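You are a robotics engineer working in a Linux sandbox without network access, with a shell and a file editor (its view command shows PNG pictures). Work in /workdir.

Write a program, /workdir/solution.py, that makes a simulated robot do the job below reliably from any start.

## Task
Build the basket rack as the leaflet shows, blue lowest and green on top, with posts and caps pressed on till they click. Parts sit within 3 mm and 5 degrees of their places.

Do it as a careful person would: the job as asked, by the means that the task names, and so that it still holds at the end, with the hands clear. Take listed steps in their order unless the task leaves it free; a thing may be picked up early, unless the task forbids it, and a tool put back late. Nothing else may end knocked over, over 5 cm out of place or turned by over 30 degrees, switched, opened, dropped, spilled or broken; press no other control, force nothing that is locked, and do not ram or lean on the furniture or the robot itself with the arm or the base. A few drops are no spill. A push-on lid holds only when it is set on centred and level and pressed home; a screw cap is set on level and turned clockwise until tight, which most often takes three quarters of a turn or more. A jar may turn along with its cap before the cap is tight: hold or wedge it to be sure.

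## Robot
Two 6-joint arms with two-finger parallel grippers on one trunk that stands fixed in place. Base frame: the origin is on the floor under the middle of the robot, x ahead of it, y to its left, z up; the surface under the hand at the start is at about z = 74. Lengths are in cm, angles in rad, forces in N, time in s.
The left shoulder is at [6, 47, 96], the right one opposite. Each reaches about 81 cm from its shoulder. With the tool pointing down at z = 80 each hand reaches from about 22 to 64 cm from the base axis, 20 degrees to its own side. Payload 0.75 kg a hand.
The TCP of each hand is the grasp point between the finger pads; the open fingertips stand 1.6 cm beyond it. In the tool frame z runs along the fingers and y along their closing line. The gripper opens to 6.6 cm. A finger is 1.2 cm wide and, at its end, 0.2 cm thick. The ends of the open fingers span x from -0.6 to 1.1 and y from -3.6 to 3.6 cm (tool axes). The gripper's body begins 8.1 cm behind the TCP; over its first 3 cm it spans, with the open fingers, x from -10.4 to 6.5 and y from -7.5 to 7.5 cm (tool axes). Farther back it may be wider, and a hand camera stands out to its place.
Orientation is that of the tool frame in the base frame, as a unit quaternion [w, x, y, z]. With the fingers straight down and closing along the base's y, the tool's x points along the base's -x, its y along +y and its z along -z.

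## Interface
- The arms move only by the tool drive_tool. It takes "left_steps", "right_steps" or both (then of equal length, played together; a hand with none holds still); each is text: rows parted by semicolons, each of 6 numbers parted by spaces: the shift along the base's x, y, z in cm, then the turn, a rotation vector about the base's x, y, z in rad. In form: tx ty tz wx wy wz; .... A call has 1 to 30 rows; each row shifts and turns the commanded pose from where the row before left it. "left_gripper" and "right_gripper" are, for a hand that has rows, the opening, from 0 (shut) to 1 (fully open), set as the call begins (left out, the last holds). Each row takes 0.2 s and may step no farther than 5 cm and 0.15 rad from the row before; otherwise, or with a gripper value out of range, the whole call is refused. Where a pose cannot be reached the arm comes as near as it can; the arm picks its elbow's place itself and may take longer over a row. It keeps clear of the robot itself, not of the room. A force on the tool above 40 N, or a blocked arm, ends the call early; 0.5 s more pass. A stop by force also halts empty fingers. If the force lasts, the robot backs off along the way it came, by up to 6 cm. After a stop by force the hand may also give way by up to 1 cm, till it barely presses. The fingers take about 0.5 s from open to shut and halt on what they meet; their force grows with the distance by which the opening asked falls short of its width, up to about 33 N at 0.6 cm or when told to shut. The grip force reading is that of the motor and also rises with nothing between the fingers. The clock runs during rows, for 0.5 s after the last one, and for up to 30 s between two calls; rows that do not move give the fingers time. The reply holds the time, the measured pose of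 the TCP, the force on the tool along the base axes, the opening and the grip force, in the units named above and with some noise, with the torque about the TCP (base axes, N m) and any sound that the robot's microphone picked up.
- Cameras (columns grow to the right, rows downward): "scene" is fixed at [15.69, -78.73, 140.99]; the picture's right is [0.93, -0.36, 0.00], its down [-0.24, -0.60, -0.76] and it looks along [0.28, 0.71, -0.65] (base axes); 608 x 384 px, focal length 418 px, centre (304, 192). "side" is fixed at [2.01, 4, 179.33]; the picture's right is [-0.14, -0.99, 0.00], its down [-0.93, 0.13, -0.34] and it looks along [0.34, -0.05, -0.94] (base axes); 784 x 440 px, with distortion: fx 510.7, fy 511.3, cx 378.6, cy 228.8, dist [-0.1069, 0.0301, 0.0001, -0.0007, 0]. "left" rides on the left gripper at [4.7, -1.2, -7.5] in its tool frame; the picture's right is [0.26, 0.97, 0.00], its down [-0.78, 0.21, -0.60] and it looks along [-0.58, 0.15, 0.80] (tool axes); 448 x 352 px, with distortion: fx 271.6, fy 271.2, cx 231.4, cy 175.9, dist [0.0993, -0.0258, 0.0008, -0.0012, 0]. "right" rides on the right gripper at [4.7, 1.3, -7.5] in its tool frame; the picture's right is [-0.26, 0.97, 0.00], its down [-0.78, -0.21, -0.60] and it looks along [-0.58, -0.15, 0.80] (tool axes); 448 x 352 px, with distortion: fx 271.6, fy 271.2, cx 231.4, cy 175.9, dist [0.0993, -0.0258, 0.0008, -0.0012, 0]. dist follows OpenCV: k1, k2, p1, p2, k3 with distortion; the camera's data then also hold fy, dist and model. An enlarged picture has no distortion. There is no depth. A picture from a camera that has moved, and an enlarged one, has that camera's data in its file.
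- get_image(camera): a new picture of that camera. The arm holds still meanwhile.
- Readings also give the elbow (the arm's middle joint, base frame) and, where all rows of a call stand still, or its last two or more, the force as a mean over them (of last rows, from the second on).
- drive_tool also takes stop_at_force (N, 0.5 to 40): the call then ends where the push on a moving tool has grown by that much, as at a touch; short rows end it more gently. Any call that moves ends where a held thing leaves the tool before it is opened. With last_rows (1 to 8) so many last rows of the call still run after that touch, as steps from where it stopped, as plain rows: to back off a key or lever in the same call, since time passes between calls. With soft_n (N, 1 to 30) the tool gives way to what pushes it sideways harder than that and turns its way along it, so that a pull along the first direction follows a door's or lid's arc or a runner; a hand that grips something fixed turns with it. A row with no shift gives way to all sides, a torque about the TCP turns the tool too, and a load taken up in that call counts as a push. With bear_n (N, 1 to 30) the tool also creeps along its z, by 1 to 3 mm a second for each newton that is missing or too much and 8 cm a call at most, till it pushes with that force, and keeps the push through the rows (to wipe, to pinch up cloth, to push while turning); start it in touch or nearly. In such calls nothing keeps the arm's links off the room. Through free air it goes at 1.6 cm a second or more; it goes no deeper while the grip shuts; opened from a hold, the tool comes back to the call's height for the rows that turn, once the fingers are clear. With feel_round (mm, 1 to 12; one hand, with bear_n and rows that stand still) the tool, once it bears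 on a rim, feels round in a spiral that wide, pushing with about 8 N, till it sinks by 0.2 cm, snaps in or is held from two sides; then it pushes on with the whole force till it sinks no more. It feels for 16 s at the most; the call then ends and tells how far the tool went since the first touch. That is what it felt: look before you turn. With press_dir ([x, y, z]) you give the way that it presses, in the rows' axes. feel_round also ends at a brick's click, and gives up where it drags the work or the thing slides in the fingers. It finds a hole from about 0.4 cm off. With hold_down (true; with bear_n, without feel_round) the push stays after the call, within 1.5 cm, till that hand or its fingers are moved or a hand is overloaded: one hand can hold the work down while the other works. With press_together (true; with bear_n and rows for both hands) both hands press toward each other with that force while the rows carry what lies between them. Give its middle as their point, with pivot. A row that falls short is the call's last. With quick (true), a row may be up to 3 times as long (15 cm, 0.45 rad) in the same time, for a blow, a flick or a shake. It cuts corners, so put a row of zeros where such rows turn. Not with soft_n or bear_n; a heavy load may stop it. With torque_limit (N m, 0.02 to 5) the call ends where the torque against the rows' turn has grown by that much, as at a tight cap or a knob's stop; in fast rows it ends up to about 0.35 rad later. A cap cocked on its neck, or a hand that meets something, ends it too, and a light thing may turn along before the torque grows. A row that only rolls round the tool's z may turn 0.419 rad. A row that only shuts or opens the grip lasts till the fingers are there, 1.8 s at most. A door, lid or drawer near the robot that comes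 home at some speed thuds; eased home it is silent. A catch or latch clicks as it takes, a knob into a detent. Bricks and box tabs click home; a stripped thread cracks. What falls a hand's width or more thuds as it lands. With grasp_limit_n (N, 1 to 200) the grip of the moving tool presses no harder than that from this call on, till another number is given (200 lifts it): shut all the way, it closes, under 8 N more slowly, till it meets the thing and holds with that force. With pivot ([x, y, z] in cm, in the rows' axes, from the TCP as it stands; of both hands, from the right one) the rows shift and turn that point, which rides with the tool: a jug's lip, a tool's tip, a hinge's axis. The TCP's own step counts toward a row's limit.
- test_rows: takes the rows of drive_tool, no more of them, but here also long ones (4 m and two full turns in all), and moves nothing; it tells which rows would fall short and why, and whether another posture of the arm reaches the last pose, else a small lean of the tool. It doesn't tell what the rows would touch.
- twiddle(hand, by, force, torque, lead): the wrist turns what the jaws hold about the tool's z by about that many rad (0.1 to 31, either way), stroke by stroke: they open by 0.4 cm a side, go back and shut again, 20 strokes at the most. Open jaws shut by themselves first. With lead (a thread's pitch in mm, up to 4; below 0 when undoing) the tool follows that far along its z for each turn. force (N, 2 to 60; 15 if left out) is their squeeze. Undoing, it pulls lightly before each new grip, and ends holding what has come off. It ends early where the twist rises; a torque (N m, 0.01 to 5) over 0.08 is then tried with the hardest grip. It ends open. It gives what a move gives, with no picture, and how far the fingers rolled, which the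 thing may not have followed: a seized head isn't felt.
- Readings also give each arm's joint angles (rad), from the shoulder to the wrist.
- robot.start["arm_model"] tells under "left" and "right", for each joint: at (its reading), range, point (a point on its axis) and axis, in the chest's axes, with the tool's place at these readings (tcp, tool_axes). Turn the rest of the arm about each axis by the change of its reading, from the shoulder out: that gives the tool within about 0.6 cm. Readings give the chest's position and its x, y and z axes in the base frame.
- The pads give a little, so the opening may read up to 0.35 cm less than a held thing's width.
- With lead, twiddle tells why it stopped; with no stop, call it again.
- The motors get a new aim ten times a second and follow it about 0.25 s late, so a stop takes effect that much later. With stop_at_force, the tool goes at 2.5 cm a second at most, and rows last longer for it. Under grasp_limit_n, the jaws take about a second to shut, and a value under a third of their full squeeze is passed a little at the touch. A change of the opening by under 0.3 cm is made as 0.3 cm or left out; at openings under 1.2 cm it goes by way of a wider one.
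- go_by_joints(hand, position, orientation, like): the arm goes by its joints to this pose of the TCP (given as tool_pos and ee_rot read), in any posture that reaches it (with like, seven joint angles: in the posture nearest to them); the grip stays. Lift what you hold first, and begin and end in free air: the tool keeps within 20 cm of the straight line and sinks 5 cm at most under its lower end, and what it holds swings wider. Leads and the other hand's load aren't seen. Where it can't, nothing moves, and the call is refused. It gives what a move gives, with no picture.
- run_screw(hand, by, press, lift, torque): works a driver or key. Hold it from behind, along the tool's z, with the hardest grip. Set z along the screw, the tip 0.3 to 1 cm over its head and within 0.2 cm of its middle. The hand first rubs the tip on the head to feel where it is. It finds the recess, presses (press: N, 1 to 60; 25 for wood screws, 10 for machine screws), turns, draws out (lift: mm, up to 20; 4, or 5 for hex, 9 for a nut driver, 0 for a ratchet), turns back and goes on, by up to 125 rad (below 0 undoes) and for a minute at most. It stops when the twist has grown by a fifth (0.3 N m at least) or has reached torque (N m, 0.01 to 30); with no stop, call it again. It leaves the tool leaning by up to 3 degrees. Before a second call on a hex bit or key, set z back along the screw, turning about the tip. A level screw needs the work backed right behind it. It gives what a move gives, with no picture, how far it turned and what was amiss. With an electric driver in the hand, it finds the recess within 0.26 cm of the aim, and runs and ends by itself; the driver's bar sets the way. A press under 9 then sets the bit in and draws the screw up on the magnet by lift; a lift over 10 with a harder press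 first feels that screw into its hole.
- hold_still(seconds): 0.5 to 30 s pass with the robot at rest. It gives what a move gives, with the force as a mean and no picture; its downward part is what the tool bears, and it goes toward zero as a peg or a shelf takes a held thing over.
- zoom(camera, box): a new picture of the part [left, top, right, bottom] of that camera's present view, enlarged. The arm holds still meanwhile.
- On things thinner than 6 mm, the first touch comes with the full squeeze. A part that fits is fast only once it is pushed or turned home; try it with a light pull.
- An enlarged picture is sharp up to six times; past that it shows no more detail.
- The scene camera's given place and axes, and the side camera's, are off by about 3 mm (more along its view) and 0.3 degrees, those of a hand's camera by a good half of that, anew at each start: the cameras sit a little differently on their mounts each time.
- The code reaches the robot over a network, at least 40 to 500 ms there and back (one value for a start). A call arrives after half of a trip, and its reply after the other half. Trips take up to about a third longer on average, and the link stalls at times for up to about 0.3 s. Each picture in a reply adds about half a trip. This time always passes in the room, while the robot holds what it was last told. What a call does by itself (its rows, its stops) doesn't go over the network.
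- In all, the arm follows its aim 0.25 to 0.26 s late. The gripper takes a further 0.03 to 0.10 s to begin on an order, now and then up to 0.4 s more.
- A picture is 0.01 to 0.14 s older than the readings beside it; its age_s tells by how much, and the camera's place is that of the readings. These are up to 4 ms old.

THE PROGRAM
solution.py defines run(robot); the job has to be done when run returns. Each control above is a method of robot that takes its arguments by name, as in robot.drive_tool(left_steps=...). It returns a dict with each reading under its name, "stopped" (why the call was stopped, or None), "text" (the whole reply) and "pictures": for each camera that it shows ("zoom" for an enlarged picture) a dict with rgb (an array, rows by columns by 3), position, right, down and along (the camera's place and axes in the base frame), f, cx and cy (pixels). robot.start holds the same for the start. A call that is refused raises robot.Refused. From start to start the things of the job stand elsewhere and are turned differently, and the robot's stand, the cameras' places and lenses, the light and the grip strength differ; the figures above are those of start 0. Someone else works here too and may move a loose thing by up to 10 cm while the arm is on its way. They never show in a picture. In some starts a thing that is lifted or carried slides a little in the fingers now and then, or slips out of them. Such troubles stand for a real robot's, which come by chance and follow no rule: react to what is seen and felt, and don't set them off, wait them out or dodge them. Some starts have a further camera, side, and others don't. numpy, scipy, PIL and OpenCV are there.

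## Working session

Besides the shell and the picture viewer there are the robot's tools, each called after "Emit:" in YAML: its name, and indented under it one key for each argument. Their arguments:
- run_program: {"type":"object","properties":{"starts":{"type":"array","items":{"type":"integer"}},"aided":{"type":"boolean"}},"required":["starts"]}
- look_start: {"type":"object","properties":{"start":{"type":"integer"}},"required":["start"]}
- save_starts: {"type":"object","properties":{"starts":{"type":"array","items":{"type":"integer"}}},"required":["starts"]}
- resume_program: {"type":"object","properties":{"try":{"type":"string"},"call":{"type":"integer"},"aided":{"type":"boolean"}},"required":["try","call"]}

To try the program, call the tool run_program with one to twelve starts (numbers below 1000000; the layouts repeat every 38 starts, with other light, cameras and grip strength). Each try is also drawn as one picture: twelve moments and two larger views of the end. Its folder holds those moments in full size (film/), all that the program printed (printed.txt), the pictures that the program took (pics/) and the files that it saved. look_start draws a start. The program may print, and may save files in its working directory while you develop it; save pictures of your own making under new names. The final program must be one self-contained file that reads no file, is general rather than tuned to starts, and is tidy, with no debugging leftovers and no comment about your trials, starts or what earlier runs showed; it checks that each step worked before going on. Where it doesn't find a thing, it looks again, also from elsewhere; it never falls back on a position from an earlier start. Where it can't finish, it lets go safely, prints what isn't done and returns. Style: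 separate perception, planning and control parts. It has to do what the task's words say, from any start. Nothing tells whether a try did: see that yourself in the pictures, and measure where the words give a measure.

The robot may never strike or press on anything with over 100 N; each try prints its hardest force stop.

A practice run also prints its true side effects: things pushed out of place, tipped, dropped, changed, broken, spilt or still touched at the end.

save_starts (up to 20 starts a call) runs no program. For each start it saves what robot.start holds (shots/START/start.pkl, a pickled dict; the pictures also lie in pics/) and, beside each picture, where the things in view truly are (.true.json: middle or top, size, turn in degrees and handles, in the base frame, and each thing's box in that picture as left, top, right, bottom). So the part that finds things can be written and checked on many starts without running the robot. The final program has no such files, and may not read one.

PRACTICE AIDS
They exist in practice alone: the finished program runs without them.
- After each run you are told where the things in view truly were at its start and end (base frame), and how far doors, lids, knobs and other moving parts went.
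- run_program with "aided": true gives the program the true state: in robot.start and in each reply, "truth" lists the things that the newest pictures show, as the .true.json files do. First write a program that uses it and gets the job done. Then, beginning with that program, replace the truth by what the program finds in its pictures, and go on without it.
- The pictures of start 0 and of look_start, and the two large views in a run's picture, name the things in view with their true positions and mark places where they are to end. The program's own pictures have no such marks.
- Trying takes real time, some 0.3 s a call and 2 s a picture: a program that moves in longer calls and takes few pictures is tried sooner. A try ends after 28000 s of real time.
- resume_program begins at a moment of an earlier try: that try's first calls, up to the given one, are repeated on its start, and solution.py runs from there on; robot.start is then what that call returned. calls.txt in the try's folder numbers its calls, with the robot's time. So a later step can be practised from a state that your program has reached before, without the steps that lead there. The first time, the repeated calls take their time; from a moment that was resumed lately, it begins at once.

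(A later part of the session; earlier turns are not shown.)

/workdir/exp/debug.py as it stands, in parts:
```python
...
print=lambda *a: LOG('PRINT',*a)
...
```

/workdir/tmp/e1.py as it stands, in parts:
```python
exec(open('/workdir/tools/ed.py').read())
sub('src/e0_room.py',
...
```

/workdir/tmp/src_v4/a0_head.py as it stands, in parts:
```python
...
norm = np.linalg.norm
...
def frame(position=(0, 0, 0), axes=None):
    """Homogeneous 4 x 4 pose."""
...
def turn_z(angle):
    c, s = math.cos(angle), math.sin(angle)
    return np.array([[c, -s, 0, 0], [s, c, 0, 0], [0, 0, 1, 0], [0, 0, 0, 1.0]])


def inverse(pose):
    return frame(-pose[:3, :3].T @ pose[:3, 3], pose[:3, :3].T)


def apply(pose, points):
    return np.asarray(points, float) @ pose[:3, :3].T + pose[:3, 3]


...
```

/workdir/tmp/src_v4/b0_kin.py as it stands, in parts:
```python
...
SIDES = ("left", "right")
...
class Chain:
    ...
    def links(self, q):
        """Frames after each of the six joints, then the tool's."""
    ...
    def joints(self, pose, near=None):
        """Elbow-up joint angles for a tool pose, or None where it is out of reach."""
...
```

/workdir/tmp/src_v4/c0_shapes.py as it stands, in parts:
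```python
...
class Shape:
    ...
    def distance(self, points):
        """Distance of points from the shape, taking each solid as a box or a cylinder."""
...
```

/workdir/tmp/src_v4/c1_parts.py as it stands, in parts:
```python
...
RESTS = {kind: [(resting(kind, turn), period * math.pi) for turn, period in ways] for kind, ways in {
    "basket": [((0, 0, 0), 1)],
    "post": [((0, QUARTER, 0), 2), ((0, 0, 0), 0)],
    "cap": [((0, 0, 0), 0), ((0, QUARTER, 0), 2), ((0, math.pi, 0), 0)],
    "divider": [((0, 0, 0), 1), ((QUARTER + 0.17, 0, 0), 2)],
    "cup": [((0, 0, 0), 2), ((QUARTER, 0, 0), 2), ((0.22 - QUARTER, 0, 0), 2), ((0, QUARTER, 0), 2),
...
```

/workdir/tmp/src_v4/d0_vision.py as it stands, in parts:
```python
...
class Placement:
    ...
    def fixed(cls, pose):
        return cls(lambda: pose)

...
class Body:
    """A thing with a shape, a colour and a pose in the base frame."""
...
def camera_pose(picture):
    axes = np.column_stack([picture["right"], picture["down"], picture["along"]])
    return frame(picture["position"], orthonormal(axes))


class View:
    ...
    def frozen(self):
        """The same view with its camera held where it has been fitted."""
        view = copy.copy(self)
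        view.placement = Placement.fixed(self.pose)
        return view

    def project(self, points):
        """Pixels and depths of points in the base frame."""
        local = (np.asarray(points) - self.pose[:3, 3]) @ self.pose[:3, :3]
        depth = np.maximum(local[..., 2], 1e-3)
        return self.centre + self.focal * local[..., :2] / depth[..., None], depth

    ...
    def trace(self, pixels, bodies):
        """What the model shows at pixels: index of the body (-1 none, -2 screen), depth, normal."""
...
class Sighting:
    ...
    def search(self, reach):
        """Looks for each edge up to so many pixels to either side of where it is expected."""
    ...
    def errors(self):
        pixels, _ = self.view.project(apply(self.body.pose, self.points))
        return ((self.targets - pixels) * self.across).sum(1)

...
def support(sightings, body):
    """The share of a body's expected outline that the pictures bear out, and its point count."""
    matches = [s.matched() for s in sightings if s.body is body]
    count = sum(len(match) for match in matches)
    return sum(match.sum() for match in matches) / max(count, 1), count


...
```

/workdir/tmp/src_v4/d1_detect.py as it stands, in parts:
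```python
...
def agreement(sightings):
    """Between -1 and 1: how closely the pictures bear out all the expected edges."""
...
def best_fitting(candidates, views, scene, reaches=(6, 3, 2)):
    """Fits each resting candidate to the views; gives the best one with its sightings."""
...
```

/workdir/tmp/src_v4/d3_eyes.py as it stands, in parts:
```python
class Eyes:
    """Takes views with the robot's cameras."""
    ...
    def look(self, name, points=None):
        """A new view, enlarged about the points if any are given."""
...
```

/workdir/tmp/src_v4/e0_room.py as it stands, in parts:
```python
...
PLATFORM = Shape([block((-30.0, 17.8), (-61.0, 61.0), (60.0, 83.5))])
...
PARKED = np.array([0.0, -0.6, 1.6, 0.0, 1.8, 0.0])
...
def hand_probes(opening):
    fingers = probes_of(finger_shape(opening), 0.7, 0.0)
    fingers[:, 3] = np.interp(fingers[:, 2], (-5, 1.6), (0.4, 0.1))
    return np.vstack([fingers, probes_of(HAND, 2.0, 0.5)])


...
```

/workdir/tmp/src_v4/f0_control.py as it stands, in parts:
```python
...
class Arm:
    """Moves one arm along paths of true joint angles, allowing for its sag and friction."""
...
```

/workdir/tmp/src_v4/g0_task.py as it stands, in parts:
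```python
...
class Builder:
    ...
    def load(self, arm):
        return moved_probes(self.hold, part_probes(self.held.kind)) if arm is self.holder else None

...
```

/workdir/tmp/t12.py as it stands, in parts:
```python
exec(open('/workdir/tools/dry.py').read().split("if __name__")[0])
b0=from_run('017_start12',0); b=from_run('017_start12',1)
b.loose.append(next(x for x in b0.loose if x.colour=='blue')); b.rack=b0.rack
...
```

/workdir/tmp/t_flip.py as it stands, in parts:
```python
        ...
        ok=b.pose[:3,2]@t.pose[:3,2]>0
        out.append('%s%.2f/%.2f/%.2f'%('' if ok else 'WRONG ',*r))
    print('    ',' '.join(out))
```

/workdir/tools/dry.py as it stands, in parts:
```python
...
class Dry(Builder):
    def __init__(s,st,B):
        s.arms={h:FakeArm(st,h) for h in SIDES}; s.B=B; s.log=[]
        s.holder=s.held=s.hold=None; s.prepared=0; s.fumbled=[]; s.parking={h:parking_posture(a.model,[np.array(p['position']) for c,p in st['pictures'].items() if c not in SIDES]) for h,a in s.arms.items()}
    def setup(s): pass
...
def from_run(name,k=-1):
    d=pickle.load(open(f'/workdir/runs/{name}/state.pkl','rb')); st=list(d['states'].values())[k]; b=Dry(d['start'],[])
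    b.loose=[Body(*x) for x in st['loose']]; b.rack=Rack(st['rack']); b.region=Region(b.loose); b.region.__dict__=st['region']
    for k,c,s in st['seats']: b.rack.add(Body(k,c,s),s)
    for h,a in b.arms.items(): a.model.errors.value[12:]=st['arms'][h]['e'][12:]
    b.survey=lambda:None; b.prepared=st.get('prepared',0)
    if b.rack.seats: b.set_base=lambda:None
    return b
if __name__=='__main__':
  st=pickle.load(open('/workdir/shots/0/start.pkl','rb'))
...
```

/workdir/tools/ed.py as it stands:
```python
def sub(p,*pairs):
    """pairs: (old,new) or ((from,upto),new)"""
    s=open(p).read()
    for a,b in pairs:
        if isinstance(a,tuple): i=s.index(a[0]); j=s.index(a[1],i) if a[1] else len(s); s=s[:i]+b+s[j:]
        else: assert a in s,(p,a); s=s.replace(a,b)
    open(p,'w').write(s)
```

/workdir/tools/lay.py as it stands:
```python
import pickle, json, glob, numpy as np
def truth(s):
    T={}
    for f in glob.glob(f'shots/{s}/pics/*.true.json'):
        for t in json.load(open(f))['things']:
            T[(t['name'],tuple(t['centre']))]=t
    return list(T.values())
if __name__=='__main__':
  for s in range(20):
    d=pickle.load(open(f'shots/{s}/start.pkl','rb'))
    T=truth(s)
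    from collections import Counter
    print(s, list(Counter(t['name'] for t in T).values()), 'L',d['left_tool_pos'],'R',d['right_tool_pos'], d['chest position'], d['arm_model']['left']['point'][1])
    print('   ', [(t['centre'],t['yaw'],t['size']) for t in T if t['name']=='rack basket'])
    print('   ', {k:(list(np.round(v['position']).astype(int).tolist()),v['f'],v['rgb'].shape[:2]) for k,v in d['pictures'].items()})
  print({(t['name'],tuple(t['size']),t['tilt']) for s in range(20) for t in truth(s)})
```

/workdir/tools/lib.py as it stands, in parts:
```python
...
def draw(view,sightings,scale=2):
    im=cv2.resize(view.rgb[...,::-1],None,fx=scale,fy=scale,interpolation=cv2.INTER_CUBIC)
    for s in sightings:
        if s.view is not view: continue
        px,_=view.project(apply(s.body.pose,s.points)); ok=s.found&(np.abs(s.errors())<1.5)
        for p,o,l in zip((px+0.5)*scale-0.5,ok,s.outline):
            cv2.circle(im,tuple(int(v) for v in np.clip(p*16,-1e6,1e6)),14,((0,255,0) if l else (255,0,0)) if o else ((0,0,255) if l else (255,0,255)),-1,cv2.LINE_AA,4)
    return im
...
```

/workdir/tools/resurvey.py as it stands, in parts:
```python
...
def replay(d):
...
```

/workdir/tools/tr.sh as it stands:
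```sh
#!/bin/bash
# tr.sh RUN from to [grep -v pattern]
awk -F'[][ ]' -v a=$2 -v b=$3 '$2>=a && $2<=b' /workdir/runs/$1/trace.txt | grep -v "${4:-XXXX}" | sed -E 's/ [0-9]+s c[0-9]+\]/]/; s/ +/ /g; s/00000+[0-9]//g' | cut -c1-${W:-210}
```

```bash
cd /workdir && cat > tools/replay.py <<'EOF'
# views of a recorded run: b,views=replay_views(run,calls,state_index)
exec(open('/workdir/tools/dry.py').read().split("if __name__")[0])
import json
def replay_views(run,calls):
    d=pickle.load(open(f'/workdir/runs/{run}/state.pkl','rb')); st=[s for n,s in d['states'].items() if n<=calls[0]][-1]; cur=[None]
    class R:
        start=d['start']
        def zoom(s,**k): return {'pictures':{'zoom':cur[0]}}
    arms={h:Arm(R(),h) for h in SIDES}; eyes=Eyes(R(),arms); eyes.casts=st['casts']
    for h,a in arms.items(): a.model.errors.value=st['arms'][h]['e']; a.read_q=PARKED.copy()
    for k,p in eyes.fixed.items(): p.unknowns[0].value=st['fixed'][k]
    views=[]
    for c in calls:
        for x in glob.glob(f'/workdir/runs/{run}/pics/*zoom.json'):
            if int(os.path.basename(x).split('_')[0])!=c: continue
            p=json.load(open(x)); p['rgb']=cv2.imread(x[:-4]+'png')[...,::-1].copy(); cur[0]=p
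            name=next((k for k in eyes.fixed if norm(np.subtract(eyes.lenses[k]['position'],p['position']))<1),None)
            if not name:
                Q={h:a.model.joints(camera_pose(p)@inverse(a.model.mount)) for h,a in arms.items()}
                line=[l for l in open(f'/workdir/runs/{run}/calls.txt') if l.split()[0].strip(':.')==str(c)][0]
                name='left' if 'left' in line else 'right' if 'right' in line else min((h for h in Q if Q[h] is not None),key=lambda h:norm(arms[h].model.shoulder-p['position']))
                arms[name].read_q=Q[name]
            views.append(eyes.look(name,np.array([[40,0,74.]])).frozen())
    return st,views
def crop(v,S,c,cm=4,size=300):
    px,dep=v.project(c); r=int(cm*v.focal/dep*3); im=draw(v,S,3); x,y=(px*3).astype(int)+1500
    return cv2.resize(cv2.copyMakeBorder(im,1500,1500,1500,1500,0)[y-r:y+r,x-r:x+r],(size,size),interpolation=cv2.INTER_AREA)
EOF
cat > tmp/t12b.py <<'EOF'
exec(open('/workdir/tools/replay.py').read())
for run,calls,xy in (('017_start12',range(131,140),(44.45,1.7)),('017_start43',range(708,719),(55,-11.6))):
    st,views=replay_views(run,list(calls)); print([v.name for v in views]); n=len(views)//2
    for label,V in (('one',views[:1]),('first',views[:n]),('both',views[:1]+views[n:])):
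        out=[]
        for rest,period in RESTS['cap']:
            b,S=best_fitting([Body('cap','white',frame((*xy,74))@turn_z(y)@rest) for y in np.arange(0,period+.01,.8)],V,[],(8,4,2)); out.append('%.2f/%.2f'%(agreement(S),support(S,b)[0]))
        print(label,out)
EOF
python tmp/t12b.py; tools/tr.sh 017_start40 440 463 "watch" | grep "seat_held\|F[1-9]"; tools/tr.sh 017_start40 640 683 "watch" | tail -32
```

```text
['left', 'scene', 'side', 'left', 'scene', 'side', 'scene']
one ['0.00/0.00', '0.00/0.00', '0.00/0.00']
first ['0.00/0.00', '0.00/0.00', '0.00/0.00']
both ['-0.95/0.00', '-0.85/0.06', '-0.96/0.00']
['scene', 'left', 'left', 'side']
one ['0.00/0.00', '0.00/0.00', '0.00/0.00']
first ['0.00/0.00', '0.00/0.00', '0.00/0.00']
both ['0.00/0.00', '0.00/0.00', '0.00/0.00']
[456] nudge [ 0. 0.3 0.7 2.4 -2.5 0.1] F10 [-0. -4. 11.]
[457] nudge [-0.1 0.8 1. 1.3 -8.2 3.2] F16 [-1. 1. 16.]
[458] nudge [ -0.3 -0.1 0.9 -1.2 -11.2 -1.1] F22 [ 1. -1. 18.]
[459] nudge [ -0.3 -0.2 0.9 -1.6 -11.6 -1.7] F25 [ 0. -2. 19.]
[460] nudge [ -0.3 -0.2 1. -1.6 -11.6 -1.7] F28 [ 0. -1. 19.]
[461] nudge [ -0.4 -0.2 1. -1.6 -11.6 -1.7] F31 [ 2. -0. 20.]
[462] nudge [ -0.4 -0.1 1. -2.3 -13.5 -0.8] F34 [-1. -0. 20.]
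[463] SETBACK in seat_held the post doesn't click
[641] pick T[0.0 right w2.1 sk0.0 <cap(52.7,-27.4,75.2) 0.0 p[ 53. -27. 76.] z[ 0. 0. -1.] q[0.4 0.8 1.4 0. 1. 0. ] o3.9> -> <0 0.0 p[ 25. -7. 104.] z[ 0. 0. -1.] q[1.1 0.3 1.2 0. 1.6 0.3] o3.9>]
[646] check_on cap(52.7,-27.4,75.2)
[652] nudge [-3.3 -1.7 -0.3 -2.1 4.9 -4.1] F0 [-9. -3. 2.]
[653] nudge [-3.1 -1.8 -2.2 -3.2 7.4 -4.3] F0 [-10. -4. 2.]
[654] nudge [-0.6 -0.5 -2.1 -2.4 5.8 4. ] F0 [-5. -2. 2.]
[655] grip 1.99
[656] seat_held <0 0.0 p[ 25. -7. 104.] z[ 0. 0. -1.] q[1.1 0.3 1.2 0. 1.6 0.3] o3.9> [-9.4 6.4 27.5]
[663] fit_held [0.98 0.97] scene:1.00/23 right:1.00/32 left:0.86/14 side:1.00/14 slid [ -1.3 -0.4 -0.7 1.2 -15.2 -0. ] rack [-0.7 -1.1 -0.7 -1.2]
[663] seated_tool err mm/mrad [ 2.7 3.5 27.4 18.6 -14.6 2.8]
[665] nudge [-0.1 1.2 0.4 2.7 1.2 -2.8] F0 [4. 9. 3.]
[666] nudge [-0.4 -0.2 -2.2 -4.8 0.8 -0.3] F0 [ 6. 11. 4.]
[667] nudge [ 0.6 -0.3 0.2 -3.1 -3.6 1.9] F0 [ 1. 1. -3.]
[671] fit_held [0.95 0.97] scene:1.00/19 right:0.94/31 left:0.86/14 side:1.00/15 slid [ 0. -0.1 0. 3.5 -9.7 0.1] rack [ 0.1 0. 0.6 -0.2]
[671] seated_tool err mm/mrad [ 0.2 -0.5 16.9 3.1 -12.7 3.8]
[672] nudge [ 0.1 0.4 -1.4 -4.4 -0.4 3.4] F0 [-5. -9. -5.]
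[673] nudge [ 0.9 0.8 -0.2 5. 6.9 -0.4] F0 [ 5. 10. 5.]
[674] nudge [ 0.5 -0.1 -1. 0.1 2.9 1.5] F0 [ 5. 10. 4.]
[674] lower -0.10
[675] nudge [ 0.4 0.3 0.6 3.6 -0.3 0.3] F0 [ 5. 10. 5.]
[675] lower 0.06
[676] nudge [-0.3 -0.5 0.7 4.8 -8. 1.3] F10 [ 5. 10. 12.]
[677] nudge [ -0.2 -0.6 0.7 -0.5 -0.1 -10.2] F16 [-3. -8. 12.]
[678] nudge [ 0.3 0.4 -0.6 1.4 2.8 -1.7] F22 [-2. -4. 20.]
[679] nudge [0.5 0.5 0.1 0.2 3.4 2. ] F25 [ 2. 6. 35.]
[680] nudge [0.4 0.6 1. 0.9 1.3 2.9] F24 [ 4. 7. 38.]
[681] nudge [0.3 0.5 1.1 0.7 0.6 3.4] F21 [ 3. 5. 36.]
[682] nudge [ 0.3 0.5 1. 0.4 -0.3 -3.3] F20 [ 4. 6. 37.]
[683] nudge [ 0.2 0.7 0.3 2.7 -0.3 -0.3] F0 [ 1. -1. 14.]
[683] press False
[683] SETBACK in seat_held the cap doesn't click
[683] PRINT Setback: the cap doesn't click
[683] free_hands
```

```bash
cd /workdir && cat > tools/presses.py <<'EOF'
import re,glob,sys,numpy as np
R=[]
for d in sorted(sum((glob.glob('/workdir/runs/%s_*'%a) for a in sys.argv[1:]),[])):
    cur=[]
    for l in open(d+'/trace.txt'):
        m=re.search(r'pick T.*?<(\w+)',l)
        if m: kind=m[1]
        m=re.search(r'seat_held.*z\[(.*?)\]',l)
        if m: slant=np.degrees(np.arctan2(np.hypot(*np.array(m[1].split(),float)[:2]),-float(m[1].split()[2])))
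        m=re.search(r'lower (\S+)',l)
        if m: low=float(m[1])*10
        m=re.search(r'nudge \[(.*?)\] F(\d+) \[(.*?)\]',l)
        if m and int(m[2])>6 and kind in('post','cap'): cur.append((1-float(m[1].split()[2]),int(m[2]),float(m[3].split()[2])))
        if ' press ' in l and cur: R.append((d[14:],kind,'True' in l,slant,low,cur)); cur=[]
for k in ('post','cap'):
    for lo,hi in ((0,10),(10,20),(20,35),(35,55),(55,100)):
        X=[r for r in R if r[1]==k and lo<=r[3]<hi]
        if X: print(k,(lo,hi),len(X),'fails',sum(not r[2] for r in X),'depth beyond seat mm',np.percentile([sum(c[0] for c in r[5])-r[4] for r in X],[10,50,90,100]).round(1),'max reading',np.percentile([max(c[2] for c in r[5]) for r in X],[10,50,90,100]).round())
for r in R:
    if not r[2] or sum(c[0] for c in r[5])-r[4]>2.8 or max(c[2] for c in r[5])>33: print(r[0],r[1],r[2],round(r[3]),r[4],[(round(c[0],1),c[1],int(c[2])) for c in r[5]])
EOF
python tools/presses.py 015 017; sed -n '129,140p' runs/017_start12/calls.txt | cut -c1-100; ls runs/017_start12/pics | sort -n | awk -F_ '$1>=125 && $1<=142' | grep json | tr '\n' ' '; grep "^\[4[0-9][0-9] .*seat_held" runs/017_start40/trace.txt | cut -c1-200
```

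```text
post (35, 55) 39 fails 0 depth beyond seat mm [-0.2  0.2  0.9  1.3] max reading [13. 19. 25. 30.]
post (55, 100) 145 fails 1 depth beyond seat mm [-0.4  0.4  1.   1.8] max reading [16. 20. 24. 28.]
cap (0, 10) 15 fails 1 depth beyond seat mm [-0.6  0.3  2.4  3.4] max reading [14. 17. 22. 38.]
cap (10, 20) 3 fails 0 depth beyond seat mm [0.1 0.4 2.2 2.6] max reading [15. 20. 30. 33.]
cap (20, 35) 29 fails 2 depth beyond seat mm [-0.6  0.   1.   5.1] max reading [18. 22. 27. 33.]
cap (35, 55) 42 fails 0 depth beyond seat mm [-0.4  0.3  0.7  3. ] max reading [15. 19. 23. 29.]
015_start2 cap True 26 5.0 [(3.2, 10, 4), (2.5, 17, 4), (3.3, 23, 8), (1.1, 28, 19)]
015_start8 cap False 25 1.1 [(0.2, 10, 10), (0.1, 17, 13), (0.2, 23, 16), (0.0, 28, 22), (0.0, 33, 19)]
015_start9 cap False 30 1.6 [(0.3, 10, 13), (0.2, 17, 17), (0.8, 23, 25), (0.1, 28, 33), (-0.1, 33, 23)]
017_start16 cap True 39 1.3 [(0.3, 10, 10), (0.0, 16, 12), (0.1, 22, 16), (3.9, 25, 29)]
017_start17 cap True 38 1.5 [(0.3, 10, 13), (0.3, 16, 18), (3.7, 22, 23)]
017_start40 post False 78 1.7000000000000002 [(0.3, 10, 11), (0.0, 16, 16), (0.1, 22, 18), (0.1, 25, 19), (0.0, 28, 19), (0.0, 31, 20), (0.0, 34, 20)]
017_start40 cap False 0 0.6 [(0.3, 10, 12), (0.3, 16, 12), (1.6, 22, 20), (0.9, 25, 35), (0.0, 24, 38), (-0.1, 21, 36), (0.0, 20, 37)]
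017_start40 cap True 0 0.7000000000000001 [(0.1, 10, 22), (-0.1, 16, 14), (4.1, 22, 16)]
129 179.6 s drive_tool
130 180.5 s go_by_joints
131 182.7 s drive_tool
132 184.8 s drive_tool
133 185.0 s zoom
134 185.3 s zoom
135 185.6 s zoom
136 188.2 s drive_tool
137 188.4 s zoom
138 188.8 s zoom
139 189.1 s zoom
140 193.6 s drive_tool
125_zoom.json 131_zoom.json 132_zoom.json 133_zoom.json 135_zoom.json 136_zoom.json 138_zoom.json 139_zoom.json 140_zoom.json 141_zoom.json 142_zoom.json [437 567s c22] seat_held <0 0.3 p[24. 11. 95.] z[ 0.9  0.3 -0.2] q[ 1.6  0.8  1.2 -1.4  1.2 -1.2] o3.9000000000000004> [ 9.4  6.4 16. ]
[463 602s c23] SETBACK in seat_held the post doesn't click
[499 651s c24] seat_held <0 0.3 p[24. 11. 95.] z[ 0.8  0.5 -0.2] q[ 1.6  0.7  1.5 -1.7  1.  -1. ] o3.9000000000000004> [ 9.4  6.4 16. ]
```

```bash
cd /workdir && python - <<'EOF'
import json,glob,os,numpy as np
F=sorted(glob.glob('runs/017_start12/pics/*zoom.json'),key=lambda x:int(os.path.basename(x).split('_')[0]))
Z=[int(l.split()[0]) for l in open('runs/017_start12/calls.txt') if 'zoom' in l]
print(len(F),len(Z))
for x,z in zip(F,Z):
    if 112<z<142: p=json.load(open(x)); print(os.path.basename(x),z,np.round(p['position']),round(p['f']))
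EOF
grep watch runs/017_start12/trace.txt | head -2
```

```text
318 318
135_zoom.json 114 [35.  7. 90.] 902
136_zoom.json 115 [ 65. -79. 189.] 2426
138_zoom.json 116 [ -4. -71. 189.] 2782
139_zoom.json 117 [ 65. -79. 189.] 487
140_zoom.json 118 [ 19. -57. 107.] 281
141_zoom.json 119 [35.  7. 90.] 281
142_zoom.json 120 [ -4. -71. 189.] 524
157_zoom.json 133 [ 34.   8. 104.] 281
158_zoom.json 134 [ 65. -79. 189.] 1316
159_zoom.json 135 [ -4. -71. 189.] 1387
161_zoom.json 137 [22.  2. 95.] 281
162_zoom.json 138 [ 65. -79. 189.] 1263
163_zoom.json 139 [ -4. -71. 189.] 1368
165_zoom.json 141 [49. 10. 92.] 335
[132 185s c11]    watch True left [36.63  6.91 94.98]
[136 188s c11]    watch True left [29.28  1.71 90.09]
```

```bash
cd /workdir && python - <<'EOF'
exec(open('/workdir/tools/ed.py').read())
sub('tools/replay.py',("    for c in calls:\n        for x in glob.glob(f'/workdir/runs/{run}/pics/*zoom.json'):\n            if int(os.path.basename(x).split('_')[0])!=c: continue\n",
"    F=sorted(glob.glob(f'/workdir/runs/{run}/pics/*zoom.json'),key=lambda x:int(os.path.basename(x).split('_')[0])); Z=[int(l.split()[0]) for l in open(f'/workdir/runs/{run}/calls.txt') if 'zoom' in l]\n    for c in calls:\n        for x,z in zip(F,Z):\n            if z!=c: continue\n"))
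EOF
python tmp/t12b.py
```

```text
['left', 'scene', 'side', 'left', 'scene', 'side']
one ['0.78/1.00', '0.39/0.80', '-0.09/0.60']
first ['0.75/0.93', '0.18/0.61', '-0.01/0.43']
both ['0.59/0.82', '0.16/0.63', '-0.03/0.52']
['side', 'right', 'scene', 'side', 'right', 'scene', 'side']
one ['0.28/0.69', '0.09/0.58', '-0.04/0.50']
first ['0.38/0.73', '-0.08/0.45', '0.05/0.53']
both ['0.23/0.67', '-0.05/0.47', '-0.51/0.24']
```

```bash
cd /workdir && cat > tmp/t40.py <<'EOF'
exec(open('/workdir/tools/dry.py').read().split("if __name__")[0])
import re
b=from_run('017_start40',0); R=[]
for d in glob.glob('runs/01[57]_*'):
    for l in open(d+'/trace.txt'):
        m=re.search(r'pick T\[\S+ (\w+).*?<(\w+)',l)
        if m: side,kind=m[1],m[2]
        m=re.search(r'seat_held.*q\[(.*?)\]',l)
        if m and kind=='post':
            q=np.array(m[1].split(),float); M=b.arms[side].model; L=M.links(q)
            P=apply(L[6],hand_probes(2.1)[:,:3]); k=PLATFORM.distance(P).argmin()
            R.append((PLATFORM.distance(P).min().round(1),d[5:],l.split()[0],side,P[k].round(),L[3][:3,3].round()))
for r in sorted(R,key=lambda r:r[0])[:8]: print(*r)
EOF
python tmp/t40.py
```

```text
-0.3 015_start6 [200 right [17. -0. 82.] [19.  1. 95.]
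-0.1 017_start40 [499 right [11.  7. 83.] [ 5.  1. 97.]
0.4 017_start15 [555 right [18.  4. 84.] [14. -1. 95.]
0.7 015_start7 [185 left [19. -4. 79.] [21. -5. 92.]
0.8 015_start10 [425 right [18. -5. 84.] [14.  0. 97.]
0.9 017_start14 [503 right [17.  7. 84.] [15.  4. 97.]
1.1 017_start18 [242 right [ 19. -21.  83.] [ 26. -30.  88.]
1.8 015_start6 [257 left [20. -6. 79.] [21. -8. 92.]
```

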